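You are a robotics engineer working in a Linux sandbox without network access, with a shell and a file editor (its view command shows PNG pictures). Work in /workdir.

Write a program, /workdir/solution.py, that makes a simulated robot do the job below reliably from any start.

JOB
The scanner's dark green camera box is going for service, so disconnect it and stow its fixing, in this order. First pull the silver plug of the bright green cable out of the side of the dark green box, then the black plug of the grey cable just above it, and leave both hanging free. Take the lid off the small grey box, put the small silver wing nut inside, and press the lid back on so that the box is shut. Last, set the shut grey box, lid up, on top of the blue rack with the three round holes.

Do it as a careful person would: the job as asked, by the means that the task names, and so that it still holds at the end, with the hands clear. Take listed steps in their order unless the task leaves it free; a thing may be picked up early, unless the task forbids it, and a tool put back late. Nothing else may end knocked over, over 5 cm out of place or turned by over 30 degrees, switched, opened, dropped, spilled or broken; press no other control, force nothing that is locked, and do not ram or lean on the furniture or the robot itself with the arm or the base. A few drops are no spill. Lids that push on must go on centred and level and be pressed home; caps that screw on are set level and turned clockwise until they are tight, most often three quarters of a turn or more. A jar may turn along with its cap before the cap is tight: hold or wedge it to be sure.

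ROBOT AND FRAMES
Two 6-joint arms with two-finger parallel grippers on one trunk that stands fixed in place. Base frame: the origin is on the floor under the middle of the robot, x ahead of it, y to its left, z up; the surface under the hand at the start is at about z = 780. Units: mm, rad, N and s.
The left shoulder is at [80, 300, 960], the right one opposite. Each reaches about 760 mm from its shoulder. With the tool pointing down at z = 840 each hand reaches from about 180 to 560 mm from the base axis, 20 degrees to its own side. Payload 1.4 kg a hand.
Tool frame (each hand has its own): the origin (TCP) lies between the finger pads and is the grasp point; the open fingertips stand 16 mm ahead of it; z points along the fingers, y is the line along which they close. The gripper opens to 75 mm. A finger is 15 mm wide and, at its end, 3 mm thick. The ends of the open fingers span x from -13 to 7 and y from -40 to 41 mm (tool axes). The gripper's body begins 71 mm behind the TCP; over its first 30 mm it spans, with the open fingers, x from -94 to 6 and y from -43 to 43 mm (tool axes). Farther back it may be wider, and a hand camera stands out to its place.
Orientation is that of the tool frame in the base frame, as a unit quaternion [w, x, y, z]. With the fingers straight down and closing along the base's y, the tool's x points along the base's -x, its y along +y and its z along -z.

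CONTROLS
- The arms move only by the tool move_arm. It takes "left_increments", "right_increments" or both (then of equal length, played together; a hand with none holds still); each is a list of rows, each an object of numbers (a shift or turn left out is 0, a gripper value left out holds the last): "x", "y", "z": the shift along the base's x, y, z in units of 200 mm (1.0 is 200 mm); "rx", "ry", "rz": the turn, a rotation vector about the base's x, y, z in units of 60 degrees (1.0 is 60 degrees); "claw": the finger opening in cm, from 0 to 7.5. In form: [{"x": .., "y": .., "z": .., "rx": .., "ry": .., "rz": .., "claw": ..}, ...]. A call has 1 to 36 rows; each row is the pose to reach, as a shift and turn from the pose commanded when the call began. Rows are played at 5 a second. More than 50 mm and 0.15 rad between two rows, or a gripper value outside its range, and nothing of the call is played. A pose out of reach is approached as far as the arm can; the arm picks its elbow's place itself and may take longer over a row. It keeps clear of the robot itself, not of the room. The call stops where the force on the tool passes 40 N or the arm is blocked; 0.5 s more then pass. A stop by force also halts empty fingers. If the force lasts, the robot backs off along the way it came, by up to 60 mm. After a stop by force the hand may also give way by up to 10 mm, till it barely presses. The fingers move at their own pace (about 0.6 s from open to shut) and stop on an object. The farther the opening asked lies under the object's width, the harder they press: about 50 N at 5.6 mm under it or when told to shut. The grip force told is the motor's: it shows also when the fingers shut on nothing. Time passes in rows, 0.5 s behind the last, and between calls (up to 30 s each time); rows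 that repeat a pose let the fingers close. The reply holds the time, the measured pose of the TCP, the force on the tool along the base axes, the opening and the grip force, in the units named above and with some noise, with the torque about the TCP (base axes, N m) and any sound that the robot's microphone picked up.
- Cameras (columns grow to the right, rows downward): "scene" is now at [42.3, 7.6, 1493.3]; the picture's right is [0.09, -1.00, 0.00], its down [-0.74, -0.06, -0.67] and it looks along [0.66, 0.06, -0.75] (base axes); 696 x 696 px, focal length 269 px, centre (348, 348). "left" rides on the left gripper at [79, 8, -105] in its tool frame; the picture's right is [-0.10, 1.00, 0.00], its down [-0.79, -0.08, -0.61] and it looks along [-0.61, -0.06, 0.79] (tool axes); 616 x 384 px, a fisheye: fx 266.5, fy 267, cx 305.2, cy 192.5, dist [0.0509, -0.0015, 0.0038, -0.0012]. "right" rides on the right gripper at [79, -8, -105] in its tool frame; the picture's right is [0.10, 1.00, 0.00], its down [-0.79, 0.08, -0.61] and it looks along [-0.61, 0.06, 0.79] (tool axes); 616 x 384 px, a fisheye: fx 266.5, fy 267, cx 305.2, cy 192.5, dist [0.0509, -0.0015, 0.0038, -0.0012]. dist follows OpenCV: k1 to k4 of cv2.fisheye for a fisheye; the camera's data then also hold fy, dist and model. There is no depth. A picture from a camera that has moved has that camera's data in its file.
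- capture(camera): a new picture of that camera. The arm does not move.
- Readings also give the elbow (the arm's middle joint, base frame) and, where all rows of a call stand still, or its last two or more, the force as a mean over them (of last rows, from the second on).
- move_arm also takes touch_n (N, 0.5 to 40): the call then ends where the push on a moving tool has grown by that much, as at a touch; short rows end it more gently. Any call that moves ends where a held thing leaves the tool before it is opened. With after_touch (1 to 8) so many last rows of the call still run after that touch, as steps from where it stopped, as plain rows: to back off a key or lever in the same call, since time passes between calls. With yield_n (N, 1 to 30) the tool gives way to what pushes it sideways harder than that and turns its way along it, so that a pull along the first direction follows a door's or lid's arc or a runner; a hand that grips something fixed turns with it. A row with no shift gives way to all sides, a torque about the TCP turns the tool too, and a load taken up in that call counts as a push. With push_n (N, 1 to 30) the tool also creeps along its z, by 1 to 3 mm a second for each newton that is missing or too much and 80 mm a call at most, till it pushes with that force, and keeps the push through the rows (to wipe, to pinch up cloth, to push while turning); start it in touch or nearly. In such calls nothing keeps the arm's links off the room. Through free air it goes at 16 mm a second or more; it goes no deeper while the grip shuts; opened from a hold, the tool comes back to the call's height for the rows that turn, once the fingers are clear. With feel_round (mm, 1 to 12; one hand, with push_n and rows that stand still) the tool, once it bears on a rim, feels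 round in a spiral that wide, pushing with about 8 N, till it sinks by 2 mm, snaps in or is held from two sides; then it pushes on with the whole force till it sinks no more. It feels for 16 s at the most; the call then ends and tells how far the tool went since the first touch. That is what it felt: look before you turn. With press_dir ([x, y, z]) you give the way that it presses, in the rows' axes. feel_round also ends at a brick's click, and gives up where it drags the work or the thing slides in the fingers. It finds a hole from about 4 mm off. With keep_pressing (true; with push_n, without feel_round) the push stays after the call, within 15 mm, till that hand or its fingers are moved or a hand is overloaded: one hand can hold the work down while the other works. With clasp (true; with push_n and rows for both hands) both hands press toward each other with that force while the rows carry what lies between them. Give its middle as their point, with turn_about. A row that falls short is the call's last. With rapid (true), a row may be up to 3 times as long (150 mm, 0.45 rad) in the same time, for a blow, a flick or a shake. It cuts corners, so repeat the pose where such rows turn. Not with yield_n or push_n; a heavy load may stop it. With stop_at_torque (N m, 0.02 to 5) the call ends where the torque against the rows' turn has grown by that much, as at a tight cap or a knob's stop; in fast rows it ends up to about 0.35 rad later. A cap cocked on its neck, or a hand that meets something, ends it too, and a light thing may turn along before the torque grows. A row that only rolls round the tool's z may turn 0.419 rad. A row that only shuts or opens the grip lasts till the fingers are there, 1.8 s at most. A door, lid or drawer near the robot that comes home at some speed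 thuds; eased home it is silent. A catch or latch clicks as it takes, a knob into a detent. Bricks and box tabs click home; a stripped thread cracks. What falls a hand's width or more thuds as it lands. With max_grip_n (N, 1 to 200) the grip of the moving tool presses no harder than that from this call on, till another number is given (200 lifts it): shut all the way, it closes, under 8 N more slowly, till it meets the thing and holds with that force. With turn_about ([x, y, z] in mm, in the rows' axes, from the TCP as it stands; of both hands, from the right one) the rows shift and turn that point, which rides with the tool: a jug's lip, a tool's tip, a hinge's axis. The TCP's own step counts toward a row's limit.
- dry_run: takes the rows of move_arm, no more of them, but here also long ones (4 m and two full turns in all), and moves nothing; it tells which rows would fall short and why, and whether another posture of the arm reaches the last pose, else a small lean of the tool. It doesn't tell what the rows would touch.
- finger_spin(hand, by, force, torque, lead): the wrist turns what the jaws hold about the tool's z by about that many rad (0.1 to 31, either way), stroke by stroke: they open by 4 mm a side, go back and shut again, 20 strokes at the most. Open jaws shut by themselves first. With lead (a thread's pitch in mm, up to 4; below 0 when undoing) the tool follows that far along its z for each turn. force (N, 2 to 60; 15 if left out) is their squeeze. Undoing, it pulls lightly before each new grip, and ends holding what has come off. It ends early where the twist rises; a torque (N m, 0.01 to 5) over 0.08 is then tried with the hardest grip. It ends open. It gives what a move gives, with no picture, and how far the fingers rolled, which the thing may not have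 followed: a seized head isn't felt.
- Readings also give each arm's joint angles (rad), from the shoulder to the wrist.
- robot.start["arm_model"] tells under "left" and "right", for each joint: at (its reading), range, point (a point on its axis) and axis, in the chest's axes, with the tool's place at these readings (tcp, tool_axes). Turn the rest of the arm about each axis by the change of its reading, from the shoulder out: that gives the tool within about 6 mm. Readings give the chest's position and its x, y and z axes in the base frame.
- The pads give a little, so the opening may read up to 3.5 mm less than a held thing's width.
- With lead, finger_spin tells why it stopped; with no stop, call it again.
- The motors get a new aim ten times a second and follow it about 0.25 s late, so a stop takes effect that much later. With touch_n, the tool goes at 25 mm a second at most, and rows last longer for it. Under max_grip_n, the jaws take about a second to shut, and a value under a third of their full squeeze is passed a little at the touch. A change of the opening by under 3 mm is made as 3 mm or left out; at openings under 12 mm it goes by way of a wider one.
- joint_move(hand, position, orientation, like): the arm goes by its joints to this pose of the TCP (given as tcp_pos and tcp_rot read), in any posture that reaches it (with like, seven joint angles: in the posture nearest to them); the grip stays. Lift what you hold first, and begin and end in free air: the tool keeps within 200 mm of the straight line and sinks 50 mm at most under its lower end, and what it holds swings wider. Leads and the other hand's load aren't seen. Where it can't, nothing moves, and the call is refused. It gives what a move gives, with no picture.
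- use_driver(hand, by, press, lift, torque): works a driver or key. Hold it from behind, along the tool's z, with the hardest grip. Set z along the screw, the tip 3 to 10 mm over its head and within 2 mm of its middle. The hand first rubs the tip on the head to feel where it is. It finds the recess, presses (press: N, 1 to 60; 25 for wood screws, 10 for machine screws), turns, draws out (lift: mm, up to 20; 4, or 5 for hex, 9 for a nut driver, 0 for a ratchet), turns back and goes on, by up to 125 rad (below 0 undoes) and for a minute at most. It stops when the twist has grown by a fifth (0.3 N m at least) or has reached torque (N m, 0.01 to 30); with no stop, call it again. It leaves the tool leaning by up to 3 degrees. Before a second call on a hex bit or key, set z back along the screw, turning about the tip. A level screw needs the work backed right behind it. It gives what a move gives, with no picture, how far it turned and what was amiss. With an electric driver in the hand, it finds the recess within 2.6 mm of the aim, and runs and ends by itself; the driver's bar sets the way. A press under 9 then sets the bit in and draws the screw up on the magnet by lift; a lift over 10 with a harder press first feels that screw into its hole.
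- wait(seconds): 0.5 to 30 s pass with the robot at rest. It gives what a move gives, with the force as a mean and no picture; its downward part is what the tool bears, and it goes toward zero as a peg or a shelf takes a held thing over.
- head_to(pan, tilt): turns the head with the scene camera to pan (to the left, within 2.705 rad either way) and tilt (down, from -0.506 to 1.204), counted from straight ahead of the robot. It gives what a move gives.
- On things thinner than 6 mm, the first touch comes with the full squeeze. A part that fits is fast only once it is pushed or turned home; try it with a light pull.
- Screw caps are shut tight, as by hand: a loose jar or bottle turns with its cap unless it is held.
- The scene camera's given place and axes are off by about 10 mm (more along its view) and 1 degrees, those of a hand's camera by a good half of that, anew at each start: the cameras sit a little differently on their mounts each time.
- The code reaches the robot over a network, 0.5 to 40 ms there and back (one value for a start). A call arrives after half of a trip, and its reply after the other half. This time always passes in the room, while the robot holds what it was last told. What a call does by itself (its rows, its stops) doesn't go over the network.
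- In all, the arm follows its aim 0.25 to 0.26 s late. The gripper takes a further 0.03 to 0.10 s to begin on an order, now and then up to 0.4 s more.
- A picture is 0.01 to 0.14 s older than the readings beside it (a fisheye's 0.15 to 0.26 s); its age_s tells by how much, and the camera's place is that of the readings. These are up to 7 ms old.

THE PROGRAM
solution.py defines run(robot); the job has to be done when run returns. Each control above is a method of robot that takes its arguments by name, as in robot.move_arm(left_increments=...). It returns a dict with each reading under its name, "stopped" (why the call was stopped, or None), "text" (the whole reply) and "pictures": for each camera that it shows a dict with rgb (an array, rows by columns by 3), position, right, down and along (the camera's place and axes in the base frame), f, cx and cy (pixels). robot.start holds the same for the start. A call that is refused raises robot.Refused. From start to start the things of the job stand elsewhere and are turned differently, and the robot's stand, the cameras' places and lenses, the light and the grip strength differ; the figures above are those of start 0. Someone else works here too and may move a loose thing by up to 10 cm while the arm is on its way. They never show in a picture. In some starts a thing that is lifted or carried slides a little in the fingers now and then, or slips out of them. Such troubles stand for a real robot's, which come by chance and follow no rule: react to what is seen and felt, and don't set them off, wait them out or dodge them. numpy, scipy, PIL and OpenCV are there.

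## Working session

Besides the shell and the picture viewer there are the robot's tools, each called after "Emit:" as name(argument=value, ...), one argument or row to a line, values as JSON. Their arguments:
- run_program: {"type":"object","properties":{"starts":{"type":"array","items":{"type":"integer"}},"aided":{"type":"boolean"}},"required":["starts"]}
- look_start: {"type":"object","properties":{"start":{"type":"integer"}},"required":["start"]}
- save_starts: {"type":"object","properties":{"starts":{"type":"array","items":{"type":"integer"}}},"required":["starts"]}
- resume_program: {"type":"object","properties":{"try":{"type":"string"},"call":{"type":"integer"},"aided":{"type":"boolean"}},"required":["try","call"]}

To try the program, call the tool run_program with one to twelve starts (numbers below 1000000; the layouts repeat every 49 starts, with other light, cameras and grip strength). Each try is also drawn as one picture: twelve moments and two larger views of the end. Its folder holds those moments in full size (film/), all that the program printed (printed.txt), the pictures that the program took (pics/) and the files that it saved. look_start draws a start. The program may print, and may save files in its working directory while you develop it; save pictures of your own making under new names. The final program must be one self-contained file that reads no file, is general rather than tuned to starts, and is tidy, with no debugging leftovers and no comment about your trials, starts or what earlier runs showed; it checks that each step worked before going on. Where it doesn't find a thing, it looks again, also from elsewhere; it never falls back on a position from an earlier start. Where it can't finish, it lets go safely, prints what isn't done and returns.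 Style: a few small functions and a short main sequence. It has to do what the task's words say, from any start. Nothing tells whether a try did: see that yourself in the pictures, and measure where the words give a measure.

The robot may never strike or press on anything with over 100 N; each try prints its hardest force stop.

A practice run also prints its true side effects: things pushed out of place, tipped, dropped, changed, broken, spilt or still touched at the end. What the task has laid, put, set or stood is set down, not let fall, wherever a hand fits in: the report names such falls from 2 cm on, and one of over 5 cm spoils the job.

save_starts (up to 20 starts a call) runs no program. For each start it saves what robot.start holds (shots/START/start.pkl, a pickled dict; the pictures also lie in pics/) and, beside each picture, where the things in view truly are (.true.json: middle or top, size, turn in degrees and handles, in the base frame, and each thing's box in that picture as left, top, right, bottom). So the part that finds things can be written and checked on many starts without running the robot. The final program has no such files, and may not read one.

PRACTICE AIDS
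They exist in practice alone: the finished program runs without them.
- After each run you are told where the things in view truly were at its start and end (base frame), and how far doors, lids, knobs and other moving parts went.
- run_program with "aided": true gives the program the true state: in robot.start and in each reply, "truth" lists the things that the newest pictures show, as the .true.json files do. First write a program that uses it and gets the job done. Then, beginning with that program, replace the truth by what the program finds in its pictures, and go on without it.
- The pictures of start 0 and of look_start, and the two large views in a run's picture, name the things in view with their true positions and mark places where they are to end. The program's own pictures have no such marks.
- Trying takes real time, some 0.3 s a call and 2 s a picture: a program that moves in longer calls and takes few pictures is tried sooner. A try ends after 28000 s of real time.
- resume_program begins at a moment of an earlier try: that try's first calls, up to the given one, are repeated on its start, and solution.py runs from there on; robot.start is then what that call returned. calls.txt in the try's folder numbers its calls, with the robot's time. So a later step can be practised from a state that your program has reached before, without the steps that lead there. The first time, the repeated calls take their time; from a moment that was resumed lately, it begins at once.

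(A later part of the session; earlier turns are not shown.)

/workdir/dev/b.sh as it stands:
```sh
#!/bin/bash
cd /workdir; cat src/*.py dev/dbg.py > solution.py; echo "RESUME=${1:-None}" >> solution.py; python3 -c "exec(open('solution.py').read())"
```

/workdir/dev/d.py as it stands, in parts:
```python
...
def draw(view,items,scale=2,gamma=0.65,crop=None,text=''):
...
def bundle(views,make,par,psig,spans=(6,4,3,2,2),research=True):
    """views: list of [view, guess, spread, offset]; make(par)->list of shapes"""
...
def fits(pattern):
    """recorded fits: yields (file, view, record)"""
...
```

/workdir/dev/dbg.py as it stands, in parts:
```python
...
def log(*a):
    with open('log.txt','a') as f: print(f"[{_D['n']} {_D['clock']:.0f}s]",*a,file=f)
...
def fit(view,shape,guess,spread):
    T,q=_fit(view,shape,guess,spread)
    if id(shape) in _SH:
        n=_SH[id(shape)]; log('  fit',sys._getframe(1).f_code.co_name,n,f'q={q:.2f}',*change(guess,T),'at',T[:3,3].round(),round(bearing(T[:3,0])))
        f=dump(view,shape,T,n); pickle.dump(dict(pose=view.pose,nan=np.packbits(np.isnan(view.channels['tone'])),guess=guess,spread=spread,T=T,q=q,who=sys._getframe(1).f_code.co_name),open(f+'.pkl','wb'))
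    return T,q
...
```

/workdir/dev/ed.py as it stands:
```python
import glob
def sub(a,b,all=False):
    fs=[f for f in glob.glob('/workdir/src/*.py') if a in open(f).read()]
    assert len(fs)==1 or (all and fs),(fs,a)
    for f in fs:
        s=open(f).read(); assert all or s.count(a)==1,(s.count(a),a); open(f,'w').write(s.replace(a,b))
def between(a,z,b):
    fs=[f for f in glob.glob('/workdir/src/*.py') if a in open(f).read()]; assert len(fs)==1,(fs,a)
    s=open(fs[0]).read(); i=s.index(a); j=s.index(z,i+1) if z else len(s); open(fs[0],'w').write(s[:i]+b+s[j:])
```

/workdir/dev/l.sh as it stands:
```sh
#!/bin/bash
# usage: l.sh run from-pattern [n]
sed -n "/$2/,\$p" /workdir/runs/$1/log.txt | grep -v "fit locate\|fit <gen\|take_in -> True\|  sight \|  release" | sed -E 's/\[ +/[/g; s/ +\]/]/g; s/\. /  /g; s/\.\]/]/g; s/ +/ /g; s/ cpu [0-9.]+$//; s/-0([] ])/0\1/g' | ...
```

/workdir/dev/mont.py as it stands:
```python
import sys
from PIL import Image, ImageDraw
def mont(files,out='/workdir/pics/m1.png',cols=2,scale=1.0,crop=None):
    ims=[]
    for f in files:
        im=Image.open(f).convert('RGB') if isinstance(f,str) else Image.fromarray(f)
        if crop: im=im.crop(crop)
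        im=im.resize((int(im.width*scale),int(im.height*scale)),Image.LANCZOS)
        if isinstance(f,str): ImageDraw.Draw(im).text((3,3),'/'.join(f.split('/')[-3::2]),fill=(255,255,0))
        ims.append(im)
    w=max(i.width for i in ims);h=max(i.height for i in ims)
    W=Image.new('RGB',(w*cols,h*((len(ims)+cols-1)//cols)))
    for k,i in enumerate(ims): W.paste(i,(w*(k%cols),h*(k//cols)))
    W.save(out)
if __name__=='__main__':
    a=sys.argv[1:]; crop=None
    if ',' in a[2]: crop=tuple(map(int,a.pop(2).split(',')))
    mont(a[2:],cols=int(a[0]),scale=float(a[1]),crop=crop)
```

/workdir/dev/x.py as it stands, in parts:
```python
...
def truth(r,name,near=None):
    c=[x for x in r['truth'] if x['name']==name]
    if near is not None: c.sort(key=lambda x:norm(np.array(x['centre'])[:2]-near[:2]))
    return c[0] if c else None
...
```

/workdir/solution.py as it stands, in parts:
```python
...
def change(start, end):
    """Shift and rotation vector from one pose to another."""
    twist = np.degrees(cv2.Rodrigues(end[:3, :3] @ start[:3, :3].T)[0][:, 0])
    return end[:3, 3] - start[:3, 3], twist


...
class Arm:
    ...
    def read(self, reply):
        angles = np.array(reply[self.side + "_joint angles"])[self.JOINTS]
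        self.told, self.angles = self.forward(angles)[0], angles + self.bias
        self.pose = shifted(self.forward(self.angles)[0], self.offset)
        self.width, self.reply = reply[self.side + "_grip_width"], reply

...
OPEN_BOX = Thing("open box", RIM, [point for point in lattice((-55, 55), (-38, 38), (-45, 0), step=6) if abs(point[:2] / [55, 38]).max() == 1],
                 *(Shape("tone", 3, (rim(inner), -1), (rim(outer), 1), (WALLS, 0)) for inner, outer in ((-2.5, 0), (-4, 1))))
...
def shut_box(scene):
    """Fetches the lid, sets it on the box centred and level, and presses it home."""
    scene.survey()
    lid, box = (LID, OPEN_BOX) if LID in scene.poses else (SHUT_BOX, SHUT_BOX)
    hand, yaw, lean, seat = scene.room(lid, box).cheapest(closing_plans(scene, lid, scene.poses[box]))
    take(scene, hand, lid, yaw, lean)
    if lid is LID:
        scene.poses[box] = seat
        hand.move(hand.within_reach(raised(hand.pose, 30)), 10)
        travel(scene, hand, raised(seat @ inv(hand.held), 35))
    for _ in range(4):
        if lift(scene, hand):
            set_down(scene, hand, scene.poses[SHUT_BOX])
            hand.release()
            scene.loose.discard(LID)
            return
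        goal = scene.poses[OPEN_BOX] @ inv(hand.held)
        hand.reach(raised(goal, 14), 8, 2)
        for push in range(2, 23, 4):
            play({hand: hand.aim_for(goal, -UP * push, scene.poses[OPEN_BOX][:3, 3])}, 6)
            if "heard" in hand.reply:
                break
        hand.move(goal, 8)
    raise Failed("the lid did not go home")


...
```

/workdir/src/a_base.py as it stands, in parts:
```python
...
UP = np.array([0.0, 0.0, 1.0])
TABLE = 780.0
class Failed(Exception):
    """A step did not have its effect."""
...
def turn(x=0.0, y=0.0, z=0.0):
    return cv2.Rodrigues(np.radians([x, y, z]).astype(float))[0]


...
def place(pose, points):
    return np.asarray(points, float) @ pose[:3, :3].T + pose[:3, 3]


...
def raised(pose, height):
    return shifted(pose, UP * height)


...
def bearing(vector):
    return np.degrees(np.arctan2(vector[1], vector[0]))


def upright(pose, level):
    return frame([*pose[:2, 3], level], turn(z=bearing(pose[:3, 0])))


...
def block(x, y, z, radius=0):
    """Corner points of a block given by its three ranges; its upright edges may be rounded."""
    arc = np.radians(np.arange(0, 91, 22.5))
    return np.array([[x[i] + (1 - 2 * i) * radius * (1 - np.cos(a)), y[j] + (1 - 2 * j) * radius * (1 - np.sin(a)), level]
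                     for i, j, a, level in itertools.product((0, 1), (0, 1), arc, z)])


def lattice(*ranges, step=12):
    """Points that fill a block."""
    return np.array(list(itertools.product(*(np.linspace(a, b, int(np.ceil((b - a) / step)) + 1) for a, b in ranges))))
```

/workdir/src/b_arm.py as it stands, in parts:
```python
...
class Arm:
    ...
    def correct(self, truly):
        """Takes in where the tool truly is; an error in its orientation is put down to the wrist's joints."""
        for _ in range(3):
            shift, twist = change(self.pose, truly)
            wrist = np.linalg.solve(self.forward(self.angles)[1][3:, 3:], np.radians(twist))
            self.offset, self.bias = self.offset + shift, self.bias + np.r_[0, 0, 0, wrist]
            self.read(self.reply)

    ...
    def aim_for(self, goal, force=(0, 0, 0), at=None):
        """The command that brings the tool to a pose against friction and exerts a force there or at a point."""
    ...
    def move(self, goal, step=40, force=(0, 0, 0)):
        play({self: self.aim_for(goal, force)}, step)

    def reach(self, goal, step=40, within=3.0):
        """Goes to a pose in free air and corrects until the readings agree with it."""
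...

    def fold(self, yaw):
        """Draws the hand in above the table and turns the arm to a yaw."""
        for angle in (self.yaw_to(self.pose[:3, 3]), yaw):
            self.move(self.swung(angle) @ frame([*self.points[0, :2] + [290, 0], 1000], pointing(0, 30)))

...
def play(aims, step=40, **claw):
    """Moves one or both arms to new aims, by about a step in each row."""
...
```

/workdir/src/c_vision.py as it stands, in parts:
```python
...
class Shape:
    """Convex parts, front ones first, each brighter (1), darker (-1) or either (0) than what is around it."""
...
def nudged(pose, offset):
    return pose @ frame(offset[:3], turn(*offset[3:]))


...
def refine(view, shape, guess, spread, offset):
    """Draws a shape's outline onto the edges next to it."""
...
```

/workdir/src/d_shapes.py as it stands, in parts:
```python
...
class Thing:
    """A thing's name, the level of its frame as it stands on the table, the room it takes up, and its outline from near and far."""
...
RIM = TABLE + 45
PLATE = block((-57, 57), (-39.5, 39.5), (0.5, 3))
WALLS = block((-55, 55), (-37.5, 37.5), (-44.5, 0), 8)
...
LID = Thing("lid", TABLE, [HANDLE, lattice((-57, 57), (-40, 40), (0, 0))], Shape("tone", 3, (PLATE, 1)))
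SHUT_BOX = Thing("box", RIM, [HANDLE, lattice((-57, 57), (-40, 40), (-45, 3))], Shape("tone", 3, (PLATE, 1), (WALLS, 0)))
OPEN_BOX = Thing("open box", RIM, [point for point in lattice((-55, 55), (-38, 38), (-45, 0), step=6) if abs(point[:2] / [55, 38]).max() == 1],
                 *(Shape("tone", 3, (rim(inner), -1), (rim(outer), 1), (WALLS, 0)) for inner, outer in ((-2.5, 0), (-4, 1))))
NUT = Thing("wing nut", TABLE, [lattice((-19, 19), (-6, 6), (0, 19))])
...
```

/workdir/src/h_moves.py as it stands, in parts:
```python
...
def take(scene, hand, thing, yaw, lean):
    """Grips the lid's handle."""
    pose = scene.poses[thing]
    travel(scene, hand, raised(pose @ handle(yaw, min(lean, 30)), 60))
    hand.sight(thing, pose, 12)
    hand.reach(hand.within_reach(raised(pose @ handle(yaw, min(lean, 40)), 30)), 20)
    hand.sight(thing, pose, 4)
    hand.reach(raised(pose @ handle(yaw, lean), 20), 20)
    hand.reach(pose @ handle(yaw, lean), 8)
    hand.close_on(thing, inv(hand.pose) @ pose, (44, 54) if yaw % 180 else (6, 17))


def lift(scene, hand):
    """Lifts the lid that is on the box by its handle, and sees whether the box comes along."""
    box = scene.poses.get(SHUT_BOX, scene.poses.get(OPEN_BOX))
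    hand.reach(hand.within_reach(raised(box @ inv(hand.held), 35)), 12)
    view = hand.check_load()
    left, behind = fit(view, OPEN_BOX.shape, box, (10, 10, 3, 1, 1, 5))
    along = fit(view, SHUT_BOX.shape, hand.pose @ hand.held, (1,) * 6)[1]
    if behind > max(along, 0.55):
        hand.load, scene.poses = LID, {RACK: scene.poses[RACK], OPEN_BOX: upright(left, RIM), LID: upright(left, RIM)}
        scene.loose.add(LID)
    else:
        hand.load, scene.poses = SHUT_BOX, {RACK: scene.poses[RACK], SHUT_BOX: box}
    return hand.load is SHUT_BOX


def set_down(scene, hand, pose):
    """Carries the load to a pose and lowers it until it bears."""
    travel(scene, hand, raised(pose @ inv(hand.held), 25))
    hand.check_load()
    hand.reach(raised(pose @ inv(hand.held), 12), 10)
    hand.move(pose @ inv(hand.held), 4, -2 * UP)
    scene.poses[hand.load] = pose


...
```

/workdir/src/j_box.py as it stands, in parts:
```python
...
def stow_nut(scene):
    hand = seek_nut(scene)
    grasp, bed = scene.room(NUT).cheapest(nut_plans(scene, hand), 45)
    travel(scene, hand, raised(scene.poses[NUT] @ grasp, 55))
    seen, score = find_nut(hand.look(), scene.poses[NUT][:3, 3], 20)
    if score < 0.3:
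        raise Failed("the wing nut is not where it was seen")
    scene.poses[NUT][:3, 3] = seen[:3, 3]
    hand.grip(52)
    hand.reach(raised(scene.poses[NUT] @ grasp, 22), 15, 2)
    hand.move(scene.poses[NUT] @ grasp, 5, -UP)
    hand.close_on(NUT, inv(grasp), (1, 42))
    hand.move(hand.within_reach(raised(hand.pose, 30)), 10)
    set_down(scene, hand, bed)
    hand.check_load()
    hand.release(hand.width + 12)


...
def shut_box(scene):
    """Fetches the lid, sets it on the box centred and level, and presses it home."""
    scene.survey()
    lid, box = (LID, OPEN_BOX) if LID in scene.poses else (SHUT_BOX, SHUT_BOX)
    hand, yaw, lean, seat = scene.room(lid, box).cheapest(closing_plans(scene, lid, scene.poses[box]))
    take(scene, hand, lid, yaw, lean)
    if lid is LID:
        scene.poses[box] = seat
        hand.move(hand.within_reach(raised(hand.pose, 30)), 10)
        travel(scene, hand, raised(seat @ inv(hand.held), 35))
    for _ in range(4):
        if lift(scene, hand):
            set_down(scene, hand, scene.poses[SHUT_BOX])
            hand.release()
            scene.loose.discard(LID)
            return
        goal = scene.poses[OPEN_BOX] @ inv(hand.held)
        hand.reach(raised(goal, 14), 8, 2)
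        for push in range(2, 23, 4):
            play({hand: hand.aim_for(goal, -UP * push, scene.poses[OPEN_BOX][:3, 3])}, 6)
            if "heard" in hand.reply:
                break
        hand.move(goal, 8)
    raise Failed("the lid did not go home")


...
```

```bash
cd /workdir; dev/l.sh 037_start0 "STEP put" 70
```

```text
[102 154s] STEP put the wing nut in the box
[118 175s] TRUE lid [440, 86, 790] -44.0 0
[118 175s] fit sight openbox q=0.94 [0.3 -4.2 -1.1] [-0.2 -0.1 -0.4] at [426 -255 824] -56
[123 181s] nut s=0.81 [3 10 0] at [556 -24 780] 48
[123 181s] cheapest 45 -> ([-4.4 2.5 17.9] [180 25 150], [426 -250.9 782] [0 0 64.4]) 
[128 186s] nut s=1.10 [-2 0 0] at [554 -24 780] 48
[136 195s] close_on right wing nut [3 0 18.3] [-166.9 -21.5 147.5] (1, 42) -> | now [546.8 -25 799.2] [179.4 24.6 -162.1] w 13.0 
[142 205s] set_down right [426 -250.9 782] [0 0 64.4] -> | now [419.8 -253.3 801.3] [179.9 24.5 -145.5] w 13.0 
[145 209s] STEP press the lid on
[154 219s] TRUE box [428, -243, 802] -54.0 0 | nut [420, -243, 794] 45.0 0
[154 219s] cheapest -> (right, 90, 30, [431.2 -255.1 825] [0 0 -55.3]) 
[162 235s] fit sight lid q=1.00 [1.1 9.4 3.7] [0.9 -0.5 -0.1] at [452 82 784] -45
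[165 237s] fit sight lid q=0.98 [-3.4 2.8 0.3] [0.2 0 0.4] at [447 76 780] -45
[168 241s] close_on right lid [5.8 -0.8 22.9] [150.3 0.4 -90] (44, 54) -> | now [446.1 69.2 802] [179.6 30.1 -134.9] w 49.1 
[175 252s] TRUE lid [423, -237, 872] -55.0 1
[175 252s] fit check_load lid q=0.74 [-3 -0.9 -0.2] [0.3 3.2 2.3] at [427 -258 858] -53
[175 252s] fit lift openbox q=0.97 [0.4 -9.5 -3] [-0.9 0.4 -0.4] at [432 -265 822] -56
[175 252s] fit lift box q=0.54 [-2.2 -0.6 -0.6] [-1.4 2.7 0] at [425 -258 857] -53
[175 252s] lift right -> False | now [424.5 -259.7 881] [179.4 29.3 -145.6] w 49.1
[187 270s] TRUE box [426, -244, 802] -54.0 0 | nut [416, -245, 794] 45.0 0 | lid [429, -246, 874] -57.0 2
[187 270s] fit check_load lid q=0.70 [-0.2 0.3 0.5] [-0.9 -0.1 -0.9] at [433 -265 861] -57
[187 270s] fit lift openbox q=0.92 [-1.7 0 -2.3] [-0.7 0.2 0.5] at [430 -265 823] -55
[187 270s] fit lift box q=0.63 [1.3 1.3 0.8] [2.2 -2.6 1.2] at [434 -264 862] -56
[187 270s] lift right -> False | now [429.2 -267.4 883.1] [-177.5 32.6 -146.7] w 49.1
[198 289s] TRUE box [425, -245, 802] -54.0 0 | nut [413, -247, 794] 46.0 0 | lid [427, -245, 873] -56.0 1
[198 289s] fit check_load lid q=0.68 [2 0 0] [0.7 1.5 0.1] at [433 -264 860] -55
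[198 289s] fit lift openbox q=0.96 [-1.5 0 -2.4] [-0.8 0.5 0.7] at [428 -265 823] -54
[198 289s] fit lift box q=0.74 [0.5 -1.2 1.4] [1.7 -3.6 0.2] at [433 -265 862] -55
[198 289s] lift right -> False | now [427.2 -266.2 882.4] [-179.1 32.7 -145.8] w 49.1 
[209 306s] TRUE box [421, -244, 802] -54.0 0 | nut [409, -246, 794] 46.0 0 | lid [421, -245, 874] -55.0 3
[209 306s] fit check_load lid q=0.70 [-2.6 -0.9 0.8] [-1.3 -1.2 -0.8] at [425 -265 862] -55
[209 306s] fit lift openbox q=0.93 [-3.7 0.7 -2.5] [-0.6 0.2 -0.3] at [425 -264 822] -55
[209 306s] fit lift box q=0.55 [-0.9 1.8 -0.1] [0.8 0.1 0.5] at [424 -263 862] -54
[209 306s] lift right -> False | now [421.1 -266.6 883.3] [-177.1 33.9 -143.7] w 49.1
[217 322s] FAILED Failed('the lid did not go home') ['shut_box']
[217 322s] STEP let go
[226 329s] TRUE box [422, -244, 802] -54.0 0 | nut [409, -245, 794] 45.0 0 | lid [422, -243, 863] -55.0 1
[226 329s] fit check_load lid q=0.79 [0.2 0.7 -0.2] [-0.2 -0.3 -0.3] at [425 -262 850] -55
[228 332s] set_down right [424.8 -264 825] [0 0 -54.6] -> | now [417.8 -267 843.9] [179.7 32.1 -145.1] w 49.1 
[234 341s] STEP press the lid on
[243 348s] TRUE box [423, -244, 802] -54.0 0 | nut [410, -246, 794] 45.0 0
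[243 348s] cheapest -> (right, 270, 20, [421.9 -256.9 825] [0 0 124.8]) 
[250 361s] TRUE lid [417, -245, 835] -55.0 0
[250 361s] fit sight box q=0.85 [0.2 -7.4 -4] [-1.1 0.5 -0.6] at [422 -264 821] 124
[253 364s] fit sight box q=0.80 [-0.6 -1.6 0.4] [0.4 -0.3 0] at [421 -259 825] 125
[256 367s] close_on right box [4.4 -0.3 24.1] [-160.1 -0.2 89.9] (44, 54) -> | now [418.3 -258.4 848] [179.8 20.1 -145.2] w 49.1 
[259 370s] TRUE lid [417, -245, 870] -55.0 0
[259 370s] fit check_load box q=0.70 [-1.5 -0.3 1.9] [-0.1 -0.4 0.1] at [421 -256 861] 125
[259 370s] fit lift openbox q=0.72 [4.8 1.3 -0.2] [-0.7 1 0.6] at [427 -256 825] 125
[259 370s] fit lift box q=0.60 [-0.1 -0.2 0] [-0.3 -0.2 0] at [420 -256 861] 125
[259 370s] lift right -> False | now [418.6 -258 883.4] [179.6 19.8 -145.2] w 49.1
[270 387s] TRUE nut [412, -246, 794] 45.0 0 | lid [423, -244, 870] -54.0 0
[270 387s] fit check_load lid q=0.81 [0.4 0.2 -0.1] [0.5 -0.6 0.1] at [427 -256 861] 125
[270 387s] fit lift openbox q=0.87 [3 -1 -0.2] [-0.2 0.9 -0.2] at [430 -257 825] 125
[270 387s] fit lift box q=0.63 [-0.6 -1.1 0.3] [-0.8 1.1 -0.2] at [426 -257 861] 125
[270 387s] lift right -> False | now [424.8 -257.8 883.1] [179.3 19.6 -145.1] w 49.1
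[281 403s] TRUE box [428, -245, 802] -55.0 0 | nut [413, -247, 794] 45.0 0 | lid [426, -245, 869] -54.0 0
[281 403s] fit check_load lid q=0.83 [0.2 0.2 -0.1] [0.4 -0.6 0] at [430 -256 860] 125
[281 403s] fit lift openbox q=0.86 [2.5 -0.4 0] [-0.2 1.1 0.2] at [432 -257 825] 125
[281 403s] fit lift box q=0.62 [-0.5 -0.5 -0.1] [-0.9 1.1 -0.5] at [430 -257 860] 125
[281 403s] lift right -> False | now [428.4 -258.5 882.2] [179.5 18.7 -144.9] w 49.1 
[292 418s] TRUE box [432, -245, 802] -54.0 0 | nut [417, -247, 794] 45.0 0 | lid [428, -246, 869] -54.0 1
[292 418s] fit check_load lid q=0.82 [0.2 0.1 0] [0.4 -0.4 -0.1] at [432 -258 860] 125
[292 418s] fit lift openbox q=0.75 [3.6 -0.2 0] [-0.1 0.7 -0.5] at [436 -257 825] 125
[292 418s] fit lift box q=0.56 [-0.6 0.1 -0.2] [-0.4 0.8 0.2] at [431 -258 860] 125
[292 418s] lift right -> False | now [429.9 -259.8 882.4] [179.3 17.8 -145.1] w 49.1
[300 432s] FAILED Failed('the lid did not go home') ['shut_box']
[300 432s] STEP let go
[309 439s] TRUE box [434, -245, 802] -54.0 0 | nut [419, -248, 794] 45.0 0 | lid [433, -246, 861] -55.0 0
[309 439s] fit check_load lid q=0.87 [0 0 0.1] [0.1 -0.4 -0.1] at [437 -256 851] 125
```

```bash
cd /workdir; dev/l.sh 037_start0 "^.3[2-9][0-9] " 90 | grep -v "fit lift\|check_load lid\| lift right"; cat >> dev/dbg.py <<'E'
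def rel(hand,goal=None,tag=''):
    r=hand.robot.capture(camera=hand.side); p=hand.pose[:3,3]
    b,l=[min([t for t in r['truth'] if t['name']==n] or [None],key=lambda t:t and norm(t['centre']-p)) for n in('parts box','parts box lid')]
    log('REL',tag,*(change(goal,hand.pose) if goal is not None else []),'|',(np.array(l['centre'])-b['centre'],l['yaw']-b['yaw'],l['tilt'],b['tilt'],b['centre']) if b and l else None)
E
dev/b.sh "('037_start0',145,1)"; python3 - <<'E'
s=open('/workdir/solution.py').read()
s=s.replace("""14), 8, 2)
""","""14), 8, 2); rel(hand,goal,'above')
""").replace("""[OPEN_BOX][:3, 3])}, 6)
""","""[OPEN_BOX][:3, 3])}, 6); rel(hand,goal,push)
""").replace("for _ in range(4):\n        if lift","for _ in range(2):\n        if lift")+"TRIES=1\n"
open('/workdir/solution.py','w').write(s)
E
```

```text
[326 457s] TRUE box [434, -247, 802] -53.0 0 | nut [421, -249, 794] 46.0 0
[326 457s] cheapest -> (right, 270, 20, [439.9 -260.5 825] [0 0 124.5]) 
[334 471s] TRUE lid [434, -247, 837] -54.0 0
[334 471s] fit sight box q=0.82 [-1.9 2.8 3] [-1.3 0.5 0] at [438 -258 828] 125
[337 473s] fit sight box q=0.80 [-0.8 0.2 -0.2] [-0.3 -0.3 -0.2] at [439 -260 825] 124
[340 477s] close_on right box [3.4 -0.4 23] [-159.7 0.1 89.9] (44, 54) -> | now [435.6 -263.7 847] [-179.7 20 -145.6] w 49.1 
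[343 479s] TRUE box [431, -245, 802] -53.0 0 | nut [418, -248, 794] 46.0 0 | lid [432, -245, 870] -55.0 0
[343 479s] fit check_load box q=0.62 [0.4 0.7 -0.1] [2.9 0.3 0.7] at [439 -259 858] 125
[354 496s] TRUE box [432, -243, 802] -53.0 0 | nut [417, -245, 794] 45.0 0 | lid [431, -243, 873] -53.0 2
[365 511s] TRUE box [432, -240, 802] -53.0 0 | nut [414, -241, 794] 44.0 0 | lid [433, -242, 871] -54.0 2
[371 520s] note None snap []
[375 524s] TRUE box [431, -241, 837] -55.0 1 | lid [431, -240, 870] -53.0 1
[380 530s] TRUE box [431, -242, 831] -55.0 2 | lid [431, -241, 864] -53.0 2
[380 530s] fit check_load box q=0.78 [-0.1 -0.1 0.2] [-0.2 -0.1 -0.3] at [437 -256 851] 126
[382 534s] set_down right [438.5 -255.7 825] [0 0 126.4] -> | now [432.2 -257.6 846.9] [-178.8 14.9 -143.9] w 49.1 
[385 537s] STEP set the box on the rack
[394 547s] TRUE box [429, -239, 802] -54.0 0
[394 547s] cheapest -> (right, 270, 48, [678.7 -173.7 868] [0 0 119.2])
[402 559s] TRUE lid [429, -239, 835] -53.0 0
[402 559s] fit sight rack q=0.66 [5.4 0.2 5.9] [1.5 -1.3 0.9] at [741 -195 829] 160
[407 566s] fit sight box q=0.87 [-2.6 1.5 -3.2] [-0.5 1.2 0.2] at [432 -251 822] 127
[410 569s] fit sight box q=0.78 [-0.3 -0.3 1.7] [0.4 -0.2 0.1] at [434 -252 827] 126
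[413 574s] close_on right box [10 -1.1 20] [-131.7 0 90.3] (44, 54) -> | now [427 -256.5 845.4] [-179.8 48.3 -143.4] w 49.1 
[421 585s] TRUE box [672, -160, 869] -61.0 0 | lid [672, -160, 902] -60.0 0
[421 585s] fit check_load box q=0.73 [-3.5 -0.2 1.2] [-0.2 -0.6 -0.6] at [677 -174 893] 119
[425 591s] set_down right [678.7 -173.7 868] [0 0 119.2] -> | now [675.7 -176.6 888.6] [179.7 48.2 -150.5] w 49.1 
[435 603s] TRUE box [676, -157, 848] -61.0 0
[435 603s] END
```

Emit:
resume_program(
  try="037_start0",
  call=145,
  aided=true,
)

```text
start 0: the program ran to its end; ended at 306 s after 81 calls; force stops 0; side effects: none; picture: runs/038_start0/film.png
truly, at the start (base frame, mm): data plug middle [650.0, 276.0, 1226.0], turned -120.0 degrees; trigger plug middle [659.0, 281.0, 1268.0], turned -120.0 degrees; parts box middle [460.0, -152.0, 802.0], turned -90.0 degrees; wing nut middle [542.0, -19.0, 790.0], turned 50.0 degrees; blue component rack middle [733.0, -178.0, 830.0], turned 160.0 degrees; parts box lid middle [460.0, 298.0, 835.0], turned -90.0 degrees; parts box middle [460.0, 298.0, 802.0], turned -90.0 degrees; parts box lid middle [460.0, -152.0, 835.0], turned -90.0 degrees; black scanner lead middle [762.0, 497.0, 937.0]; black link cable middle [707.0, 439.0, 1161.0]; green data cable middle [654.0, 341.0, 1241.0]; camera box data socket middle [679.0, 259.0, 1226.0], slid to -0.0 (shut 0.0, open 0.0)
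truly, at the end (base frame, mm): data plug middle [652.0, 295.0, 1178.0], turned -129.0 degrees; trigger plug middle [660.0, 286.0, 1240.0], turned -121.0 degrees; parts box middle [427.0, -243.0, 802.0], turned -55.0 degrees; wing nut middle [416.0, -243.0, 794.0], turned 45.0 degrees; blue component rack middle [733.0, -178.0, 830.0], turned 160.0 degrees
truly, parts that move: camera box data socket slides from 0 (shut) to 0 (open) mm: -0 at the start, -0 to -0 on the way, 0 at the end; camera box trigger socket slides from 0 (shut) to 0 (open) mm: 0 at the start, 0 to 0 on the way, 0 at the end
Could not press the lid on: the lid did not go home
gave up press the lid on
```

```bash
cd /workdir; dev/l.sh 038_start0 "STEP" 200 | grep "REL\|note"
```

```text
[177 256s] REL above [-0.5 -1.3 13.2] [-0.1 0 -0.1] | (array([-2., -2., 50]), -3.0, 3, 0, [428.0, -243.0, 802.0])
[179 258s] REL 2 [-6.8 -0.8 -3.5] [-0.4 1.4 -0.4] | (array([-8., -4., 35]), -3.0, 2, 0, [429.0, -243.0, 802.0])
[181 259s] REL 6 [-7.3 -1.6 -3.9] [-0.2 1.6 -0.5] | (array([-8., -3., 33]), -2.0, 2, 1, [429.0, -243.0, 803.0])
[183 260s] REL 10 [-8.8 -2.4 -6.1] [-0.1 2 -0.8] | (array([-8., -3., 32]), -3.0, 1, 1, [428.0, -243.0, 803.0])
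[185 262s] REL 14 [-10 -1.1 -7.3] [-0.2 2.4 -0.8] | (array([-8., -3., 33]), -3.0, 0, 0, [428.0, -243.0, 802.0])
[187 263s] REL 18 [-11 -1.6 -8.7] [-0.4 2.8 -0.7] | (array([-8., -3., 33]), -3.0, 0, 0, [428.0, -243.0, 802.0])
[189 264s] REL 22 [-14 -1.8 -10.9] [-0.4 3.2 -0.7] | (array([-8., -3., 33]), -3.0, 0, 0, [428.0, -243.0, 802.0])
[195 275s] REL above [-1.1 -1.1 13.5] [-0.2 0.3 -0.1] | (array([-2., 0., 50]), -1.0, 2, 0, [427.0, -243.0, 802.0])
[197 276s] REL 2 [-5.8 -0.8 -4] [-0.3 1.6 -0.1] | (array([-7., 0., 33]), -1.0, 1, 0, [427.0, -243.0, 802.0])
[199 277s] REL 6 [-6.3 -0.7 -4.4] [-0.4 1.7 -0.2] | (array([-7., 0., 33]), -1.0, 1, 0, [427.0, -243.0, 802.0])
[201 279s] REL 10 [-7 -2.5 -5.6] [-0.6 1.9 -0.4] | (array([-7., 0., 33]), -1.0, 1, 0, [427.0, -243.0, 802.0])
[203 280s] REL 14 [-8.1 -1.9 -6.6] [-0.6 2 -0.3] | (array([-6., 0., 33]), -1.0, 0, 0, [426.0, -243.0, 802.0])
[205 282s] REL 18 [-10.2 -2.2 -8.4] [-0.7 2.6 -0.3] | (array([-6., 0., 33]), -1.0, 0, 0, [426.0, -243.0, 802.0])
[207 283s] REL 22 [-12.9 -1.7 -10.1] [-0.7 2.9 -0.2] | (array([-6., 0., 33]), -1.0, 0, 0, [426.0, -243.0, 802.0])
[221 298s] note None snap []
```

```bash
cd /workdir; python3 - <<'E'
exec(open('/workdir/dev/d.py').read())
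ims=[]
for f,v,r in list(fits('037_start0/d/175*lid'))+list(fits('037_start0/d/281*lid')):
    ims.append(draw(v,[(LID.shape,r['T'])],scale=2,crop=(170,20,470,230),text=f"{f} {r['q']:.2f}"))
mont(ims,cols=2)
E
```

```text
(no output)
```

View /workdir/pics/m1.png

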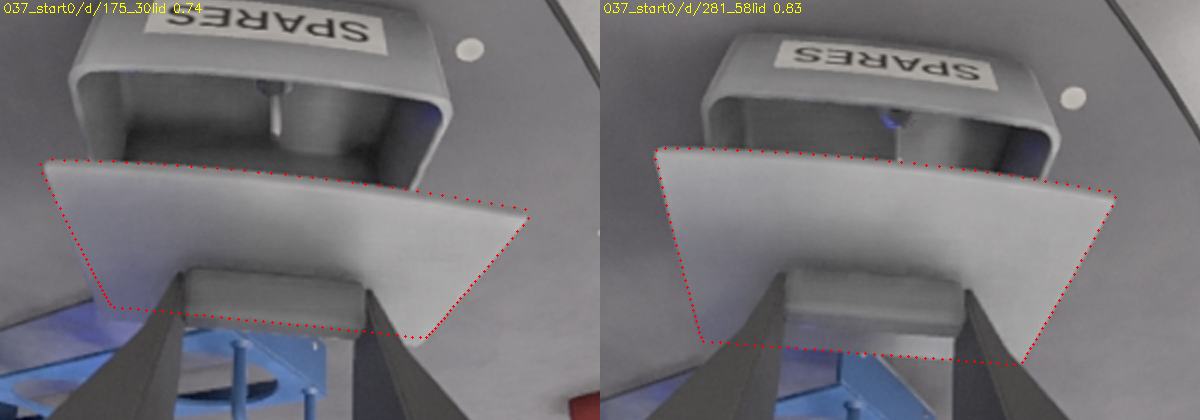

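```bash
cd /workdir; cat > dev/c2.py <<'E'
exec(open('/workdir/dev/d.py').read())
TOP=block((-57,57),(-39.5,39.5),(3,3)); HB=block((-25,25),(3,19),(-6,6),2)[:,[0,2,1]]; HB=block((-6,6),(1,19),(-24.5,24.5),2)[:,[2,0,1]]
V={'A':LID.shape,'B':Shape('tone',3,(TOP,1)),'C':Shape('tone',3,(TOP,1),(PLATE,0)),'D':Shape('tone',3,(HB,0),(TOP,1)),'E':Shape('tone',3,(HB,0),(TOP,1),(PLATE,0))}
R={k:[] for k in V}; ims=[]
for f,v,r in fits('03[78]_start0/d/*lid'):
    if r['who']!='check_load': continue
    ob=[x for x in fits(f[:17]+'*openbox') if x[2]['q']>.7]
    if not ob: continue
    t=pickle.load(open('runs/'+f[:16]+'.pic','rb')); b=truth(t,'parts box',r['T'][:3,3]); l=truth(t,'parts box lid',r['T'][:3,3])
    B,_=fit(ob[0][1],OPEN_BOX.shape,ob[0][2]['T'],(3,3,3,3,3,3)); yaw=b['yaw']+180*(abs(bearing(B[:3,0])-b['yaw'])>90)
    tr=turn(z=-yaw)@(np.array(l['centre'])-b['centre'])
    for k,s in V.items():
        T,q=fit(v,s,r['guess'],r['spread']); X=inv(B)@T
        R[k].append([*(place(X,[0,0,10])+[0,0,22.5]-tr),bearing(X[:3,0])-l['yaw']+b['yaw'],np.degrees(np.arccos(X[2,2]))-l['tilt'],q*10])
        if k=='D' and len(ims)<2 and f[13:16] in('175','281'): ims.append(draw(v,[(s,T)],scale=2,crop=(170,70,470,230)))
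for k in V: print(k,len(R[k]),np.mean(R[k],0),np.std(R[k],0))
print([t for t in t['truth'] if 'box' in t['name']][:2])
mont(ims)
E
python3 dev/c2.py
```

```text
A 11 [ 0.5  1.1 -0.8  1.2  1.2  7.6] [0.7 1.3 1.4 1.3 2.7 0.6]
B 11 [ 0.4  0.7 -0.5  0.7  1.1  7.7] [0.9 1.5 1.3 1.2 2.4 0.4]
C 11 [ 0.4  0.9 -0.7  1.1  1.1  7. ] [0.7 1.3 1.4 1.3 2.6 0.3]
D 11 [ 0.1  1.2 -0.1 -0.2  1.3  7.8] [0.7 1.3 1.  0.9 1.7 0.4]
E 11 [ 0.2  1.  -0.1  0.1  1.1  7.5] [0.8 1.4 0.9 0.9 1.6 0.6]
[{'name': 'parts box', 'centre': [427.0, -243.0, 802.0], 'size': [110.0, 75.0, 45.0], 'yaw': -55.0, 'tilt': 0, 'foot_top_z': [780.0, 825.0]}, {'name': 'parts box lid', 'centre': [427.0, -245.0, 873.0], 'size': [114.0, 79.0, 20.0], 'yaw': -57.0, 'tilt': 2, 'foot_top_z': [861.0, 885.0]}]
```

View /workdir/pics/m1.png

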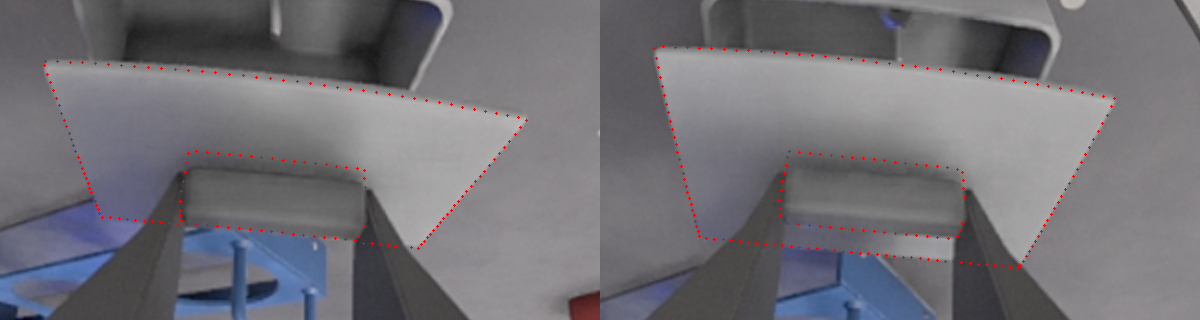

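```bash
cd /workdir; cat > dev/c3.py <<'E'
exec(open('/workdir/dev/d.py').read())
def make(p):
    zt,hl,hw,z0,z1=p
    return [Shape('tone',3,(block((-hw,hw),(z0,z1),(-hl,hl),1.5)[:,[2,0,1]],0),(block((-57,57),(-39.5,39.5),(zt,zt)),1))]
F=[x for x in fits('03[78]_start0/d/*lid') if x[2]['who'] in('sight','check_load')]+[x for x in fits('037_start0/d/*[0-9]box') if x[2]['who']=='sight']
V=[[v,r['T'],np.array([5,5,5,5,5,5.]),np.zeros(6)] for f,v,r in F]
p=bundle(V,make,[2.5,24.8,5,8,20],[.01,2,2,3,2],spans=(5,4,3,2,2),research=False)
s=make(p)[0]; print(np.array([refine(v,s,G,sp,o)[1]*100 for v,G,sp,o in V]).round())
mont([draw(v,[(s,nudged(G,o))],scale=2,crop=(280,140)) for v,G,sp,o in (V[2],V[-1])])
E
python3 dev/c3.py
```

```text
5 [ 2.5 24.3  3.4  6.1 20.3] 0.75
4 [ 2.5 24.2  3.4  5.4 20.2] 0.49
3 [ 2.5 24.2  3.7  5.3 19.9] 0.39
2 [ 2.5 24.1  3.9  5.3 19.7] 0.29
2 [ 2.5 24.1  4.1  5.4 19.6] 0.29
[87. 90. 93. 80. 83. 93. 92. 75. 77. 80. 81. 85. 78. 80. 91. 90. 93. 77. 83. 71. 87. 92. 64. 84. 90. 85. 88. 92. 88.]
```

View /workdir/pics/m1.png

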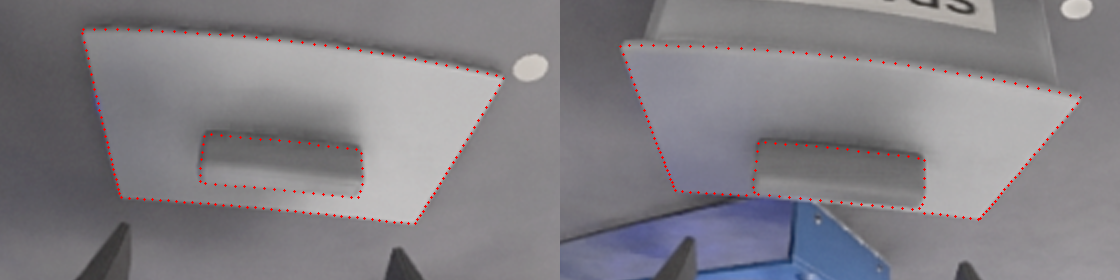

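```bash
cd /workdir; python3 - <<'E'
exec(open('/workdir/dev/ed.py').read())
between('PLATE = block(','OPEN_BOX = ','''PLATE = block((-57, 57), (-39.5, 39.5), (2.5, 2.5))
HANDLE = block((-4, 4), (5.3, 19.7), (-24.2, 24.2), 1.5)[:, [2, 0, 1]]
WALLS = block((-55, 55), (-37.5, 37.5), (-44.5, 0), 8)
LID = Thing("lid", TABLE, [HANDLE[::5], lattice((-57, 57), (-40, 40), (0, 0))],
            Shape("tone", 3, (HANDLE, 0), (PLATE, 1)), Shape("tone", 3, (PLATE, 1)))
SHUT_BOX = Thing("box", RIM, [LID.bulk, lattice((-55, 55), (-38, 38), (-45, -12))],
                 *(Shape("tone", 3, *lid.parts, (WALLS, 0)) for lid in (LID.shape, LID.distant)))
''')
sub('''    def fold(self''','''    def lower(self, goal, beyond=5):
        """Comes straight down to a pose, aiming a little beyond it so as to touch."""
        self.reach(raised(goal, 10), 8, 1.5)
        self.move(raised(goal, -beyond), 4)

    def fold(self''')
sub('''    hand.reach(raised(pose @ inv(hand.held), 12), 10)
    hand.move(pose @ inv(hand.held), 4, -2 * UP)
''','''    hand.lower(pose @ inv(hand.held))
''')
sub('''    hand.move(scene.poses[NUT] @ grasp, 5, -UP)
''','''    hand.lower(scene.poses[NUT] @ grasp, 1)
''')
between('''        goal = scene.poses[OPEN_BOX] @ inv''','''    raise Failed("the lid did not''','''        hand.lower(scene.poses[OPEN_BOX] @ inv(hand.held), 3)
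        goal = hand.pose
        for push in range(4, 25, 4):
            play({hand: hand.aim_for(goal, -UP * push, scene.poses[OPEN_BOX][:3, 3])}, 6)
            if "heard" in hand.reply:
                break
        hand.move(goal, 8)
''')
sub('(10, 10, 3, 1, 1, 5))','(10, 10, 4, 2, 2, 5))')
sub('''    if behind > max(along, 0.55):
''','''    if behind > max(along, 0.55):
        hand.correct(upright(left, RIM) @ inv(left) @ hand.pose)
''')
sub('(6, 17))','(3, 14))')
E
dev/b.sh
```

```text
(no output)
```

Emit:
run_program(
  starts=[1,5,8,13],
  aided=true,
)

```text
start 1: the program ran to its end; ended at 578 s after 436 calls; force stops 0; side effects: none; picture: runs/039_start1/film.png
truly, at the start (base frame, mm): data plug middle [600.0, 226.0, 1226.0], turned -120.0 degrees; trigger plug middle [609.0, 231.0, 1268.0], turned -120.0 degrees; parts box middle [348.0, -50.0, 802.0], turned -90.0 degrees; wing nut middle [393.0, 142.0, 790.0], turned -44.0 degrees; blue component rack middle [591.0, -80.0, 830.0], turned 110.0 degrees; parts box lid middle [348.0, 400.0, 835.0], turned -90.0 degrees; parts box middle [348.0, 400.0, 802.0], turned -90.0 degrees; parts box lid middle [348.0, -50.0, 835.0], turned -90.0 degrees; black scanner lead middle [712.0, 447.0, 937.0]; spray can button middle [605.0, 615.0, 927.0], slid to -0.0 (shut 0.0, open 4.0); matting spray can middle [605.0, 615.0, 848.0], turned -90.0 degrees; black link cable middle [657.0, 389.0, 1161.0]; green data cable middle [604.0, 291.0, 1241.0]; camera box data socket middle [629.0, 209.0, 1226.0], slid to -0.0 (shut 0.0, open 0.0); grey trigger cable middle [604.0, 282.0, 1270.0]
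truly, at the end (base frame, mm): data plug middle [602.0, 245.0, 1178.0], turned -129.0 degrees; trigger plug middle [610.0, 236.0, 1241.0], turned -121.0 degrees; parts box middle [573.0, -23.0, 848.0], turned -49.0 degrees; wing nut middle [571.0, -37.0, 840.0], turned -97.0 degrees; blue component rack middle [591.0, -80.0, 830.0], turned 110.0 degrees; parts box lid middle [348.0, 400.0, 835.0], turned -90.0 degrees; parts box middle [348.0, 400.0, 802.0], turned -90.0 degrees; gauge block middle [370.0, 770.0, 794.0], turned -85.0 degrees; gauge block middle [370.0, 835.0, 791.0], turned -89.0 degrees; gauge block tray middle [370.0, 835.0, 784.0], turned -90.0 degrees
truly, parts that move: spray can button slides from 0 (shut) to 4 (open) mm: -0 at the start, -0 to -0 on the way, -0 at the end; camera box data socket slides from 0 (shut) to 0 (open) mm: -0 at the start, -0 to -0 on the way, 0 at the end; camera box trigger socket slides from 0 (shut) to 0 (open) mm: 0 at the start, 0 to 0 on the way, 0 at the end
Could not take the lid off the box: the lid stayed on
Could not take the lid off the box: the lid stayed on
The job is done.

start 5: the program ran to its end; ended at 492 s after 320 calls; force stops 0; side effects: none; picture: runs/039_start5/film.png
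truly, at the start (base frame, mm): data plug middle [700.0, 276.0, 1226.0], turned -120.0 degrees; trigger plug middle [709.0, 281.0, 1268.0], turned -120.0 degrees; parts box middle [550.0, 0.0, 802.0], turned -90.0 degrees; blue component rack middle [831.0, -197.0, 830.0], turned 125.0 degrees; parts box lid middle [550.0, 450.0, 835.0], turned -90.0 degrees; parts box middle [550.0, 450.0, 802.0], turned -90.0 degrees; parts box lid middle [550.0, 0.0, 835.0], turned -90.0 degrees
truly, at the end (base frame, mm): data plug middle [703.0, 295.0, 1178.0], turned -129.0 degrees; trigger plug middle [706.0, 287.0, 1242.0], turned -124.0 degrees; parts box middle [781.0, -162.0, 848.0], turned -75.0 degrees; wing nut middle [783.0, -168.0, 840.0], turned 108.0 degrees; blue component rack middle [831.0, -197.0, 830.0], turned 124.0 degrees
truly, parts that move: camera box data socket slides from 0 (shut) to 0 (open) mm: -0 at the start, -0 to -0 on the way, 0 at the end; camera box trigger socket slides from 0 (shut) to 0 (open) mm: 0 at the start, 0 to 0 on the way, 0 at the end
Could not set the box on the rack: a move was stopped: stopped in row 5 (right hand): the held thing left the tool; the commanded pose is now the measured one
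The job is done.

start 8: the program ran to its end; ended at 377 s after 263 calls; force stops 0; side effects: none; picture: runs/039_start8/film.png
truly, at the start (base frame, mm): data plug middle [650.0, 176.0, 1226.0], turned -120.0 degrees; trigger plug middle [659.0, 181.0, 1268.0], turned -120.0 degrees; parts box middle [460.0, -247.0, 802.0], turned -90.0 degrees; wing nut middle [594.0, -49.0, 790.0], turned -77.0 degrees; blue component rack middle [714.0, -304.0, 830.0], turned -58.0 degrees; parts box lid middle [460.0, -247.0, 835.0], turned -90.0 degrees; parts box lid middle [460.0, 203.0, 835.0], turned -90.0 degrees; parts box middle [460.0, 203.0, 802.0], turned -90.0 degrees; matting spray can middle [655.0, 565.0, 848.0], turned -90.0 degrees; spray can button middle [655.0, 565.0, 927.0], slid to -0.0 (shut 0.0, open 4.0); black scanner lead middle [762.0, 397.0, 937.0]; black link cable middle [707.0, 339.0, 1161.0]; gauge block middle [420.0, 720.0, 794.0], turned -85.0 degrees; green data cable middle [654.0, 241.0, 1241.0]
truly, at the end (base frame, mm): data plug middle [653.0, 195.0, 1178.0], turned -128.0 degrees; trigger plug middle [652.0, 188.0, 1237.0], turned -131.0 degrees; parts box middle [684.0, -257.0, 848.0], turned -86.0 degrees; wing nut middle [678.0, -259.0, 840.0], turned -92.0 degrees; blue component rack middle [714.0, -304.0, 830.0], turned -58.0 degrees; gauge block middle [420.0, 720.0, 794.0], turned -85.0 degrees
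truly, parts that move: spray can button slides from 0 (shut) to 4 (open) mm: -0 at the start, -0 to -0 on the way, -0 at the end; camera box data socket slides from 0 (shut) to 0 (open) mm: -0 at the start, -0 to -0 on the way, 0 at the end; camera box trigger socket slides from 0 (shut) to 0 (open) mm: 0 at the start, 0 to 0 on the way, 0 at the end
The job is done.

start 13: the program ran to its end; ended at 282 s after 183 calls; force stops 0; side effects: none; picture: runs/039_start13/film.png
truly, at the start (base frame, mm): data plug middle [655.0, -335.0, 1226.0], turned -165.0 degrees; trigger plug middle [665.0, -338.0, 1268.0], turned -165.0 degrees; parts box middle [366.0, -436.0, 802.0], turned -135.0 degrees; wing nut middle [477.0, -320.0, 790.0], turned -57.0 degrees; blue component rack middle [511.0, -663.0, 830.0], turned 47.0 degrees; parts box lid middle [366.0, -436.0, 835.0], turned -135.0 degrees; parts box lid middle [684.0, -118.0, 835.0], turned -135.0 degrees; parts box middle [684.0, -118.0, 802.0], turned -135.0 degrees; camera box data socket middle [663.0, -368.0, 1226.0], slid to -0.0 (shut 0.0, open 0.0)
truly, at the end (base frame, mm): data plug middle [670.0, -324.0, 1178.0], turned -173.0 degrees; trigger plug middle [667.0, -332.0, 1241.0], turned -169.0 degrees; parts box middle [470.0, -123.0, 802.0], turned -72.0 degrees; wing nut middle [477.0, -320.0, 790.0], turned -57.0 degrees; blue component rack middle [511.0, -663.0, 830.0], turned 47.0 degrees
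truly, parts that move: camera box data socket slides from 0 (shut) to 0 (open) mm: -0 at the start, -0 to -0 on the way, 0 at the end; camera box trigger socket slides from 0 (shut) to 0 (open) mm: 0 at the start, 0 to 0 on the way, 0 at the end; spray can button slides from 0 (shut) to 4 (open) mm: -0 at the start, -0 to -0 on the way, -0 at the end
Could not put the wing nut in the box: the wing nut is not to be seen
Could not put the wing nut in the box: the wing nut is not to be seen
Could not put the wing nut in the box: the wing nut is not to be seen
Not done: put the wing nut in the box; press the lid on; set the box on the rack
```

```bash
cd /workdir; grep -H "note\|FAILED\|END" runs/039*/log.txt | cut -c10-170 | sed 's/.log.txt//'
```

```text
start1:[12 23s]    note None pop []
start1:[26 41s]    note None pop []
start1:[98 144s] FAILED Failed('the lid stayed on') ['open_box']
start1:[185 255s] FAILED Failed('the lid stayed on') ['open_box']
start1:[261 349s]    note None pop []
start1:[369 492s]    note None snap []
start1:[436 578s] END cpu 92
start13:[17 28s]    note None pop []
start13:[31 46s]    note None pop []
start13:[103 155s] FAILED Failed('the wing nut is not to be seen') ['stow_nut', 'seek_nut']
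start13:[138 216s] FAILED Failed('the wing nut is not to be seen') ['stow_nut', 'seek_nut']
start13:[173 267s] FAILED Failed('the wing nut is not to be seen') ['stow_nut', 'seek_nut']
start13:[183 282s] END cpu 75
start5:[13 24s]    note None pop []
start5:[28 42s]    note None pop []
start5:[94 135s]    note None pop []
start5:[203 294s]    note None snap []
start5:[253 386s]    note stopped in row 5 (right hand): the held thing left the tool; the commanded pose is now the measured one None []
start5:[253 386s] FAILED Failed('a move was stopped: stopped in row 5 (right hand): the held thing left the tool; the commanded pose is now the measured 
start5:[320 492s] END cpu 123
start8:[13 24s]    note None pop []
start8:[28 43s]    note None pop []
start8:[82 123s]    note None pop []
start8:[197 284s]    note None snap []
start8:[263 377s] END cpu 71
```

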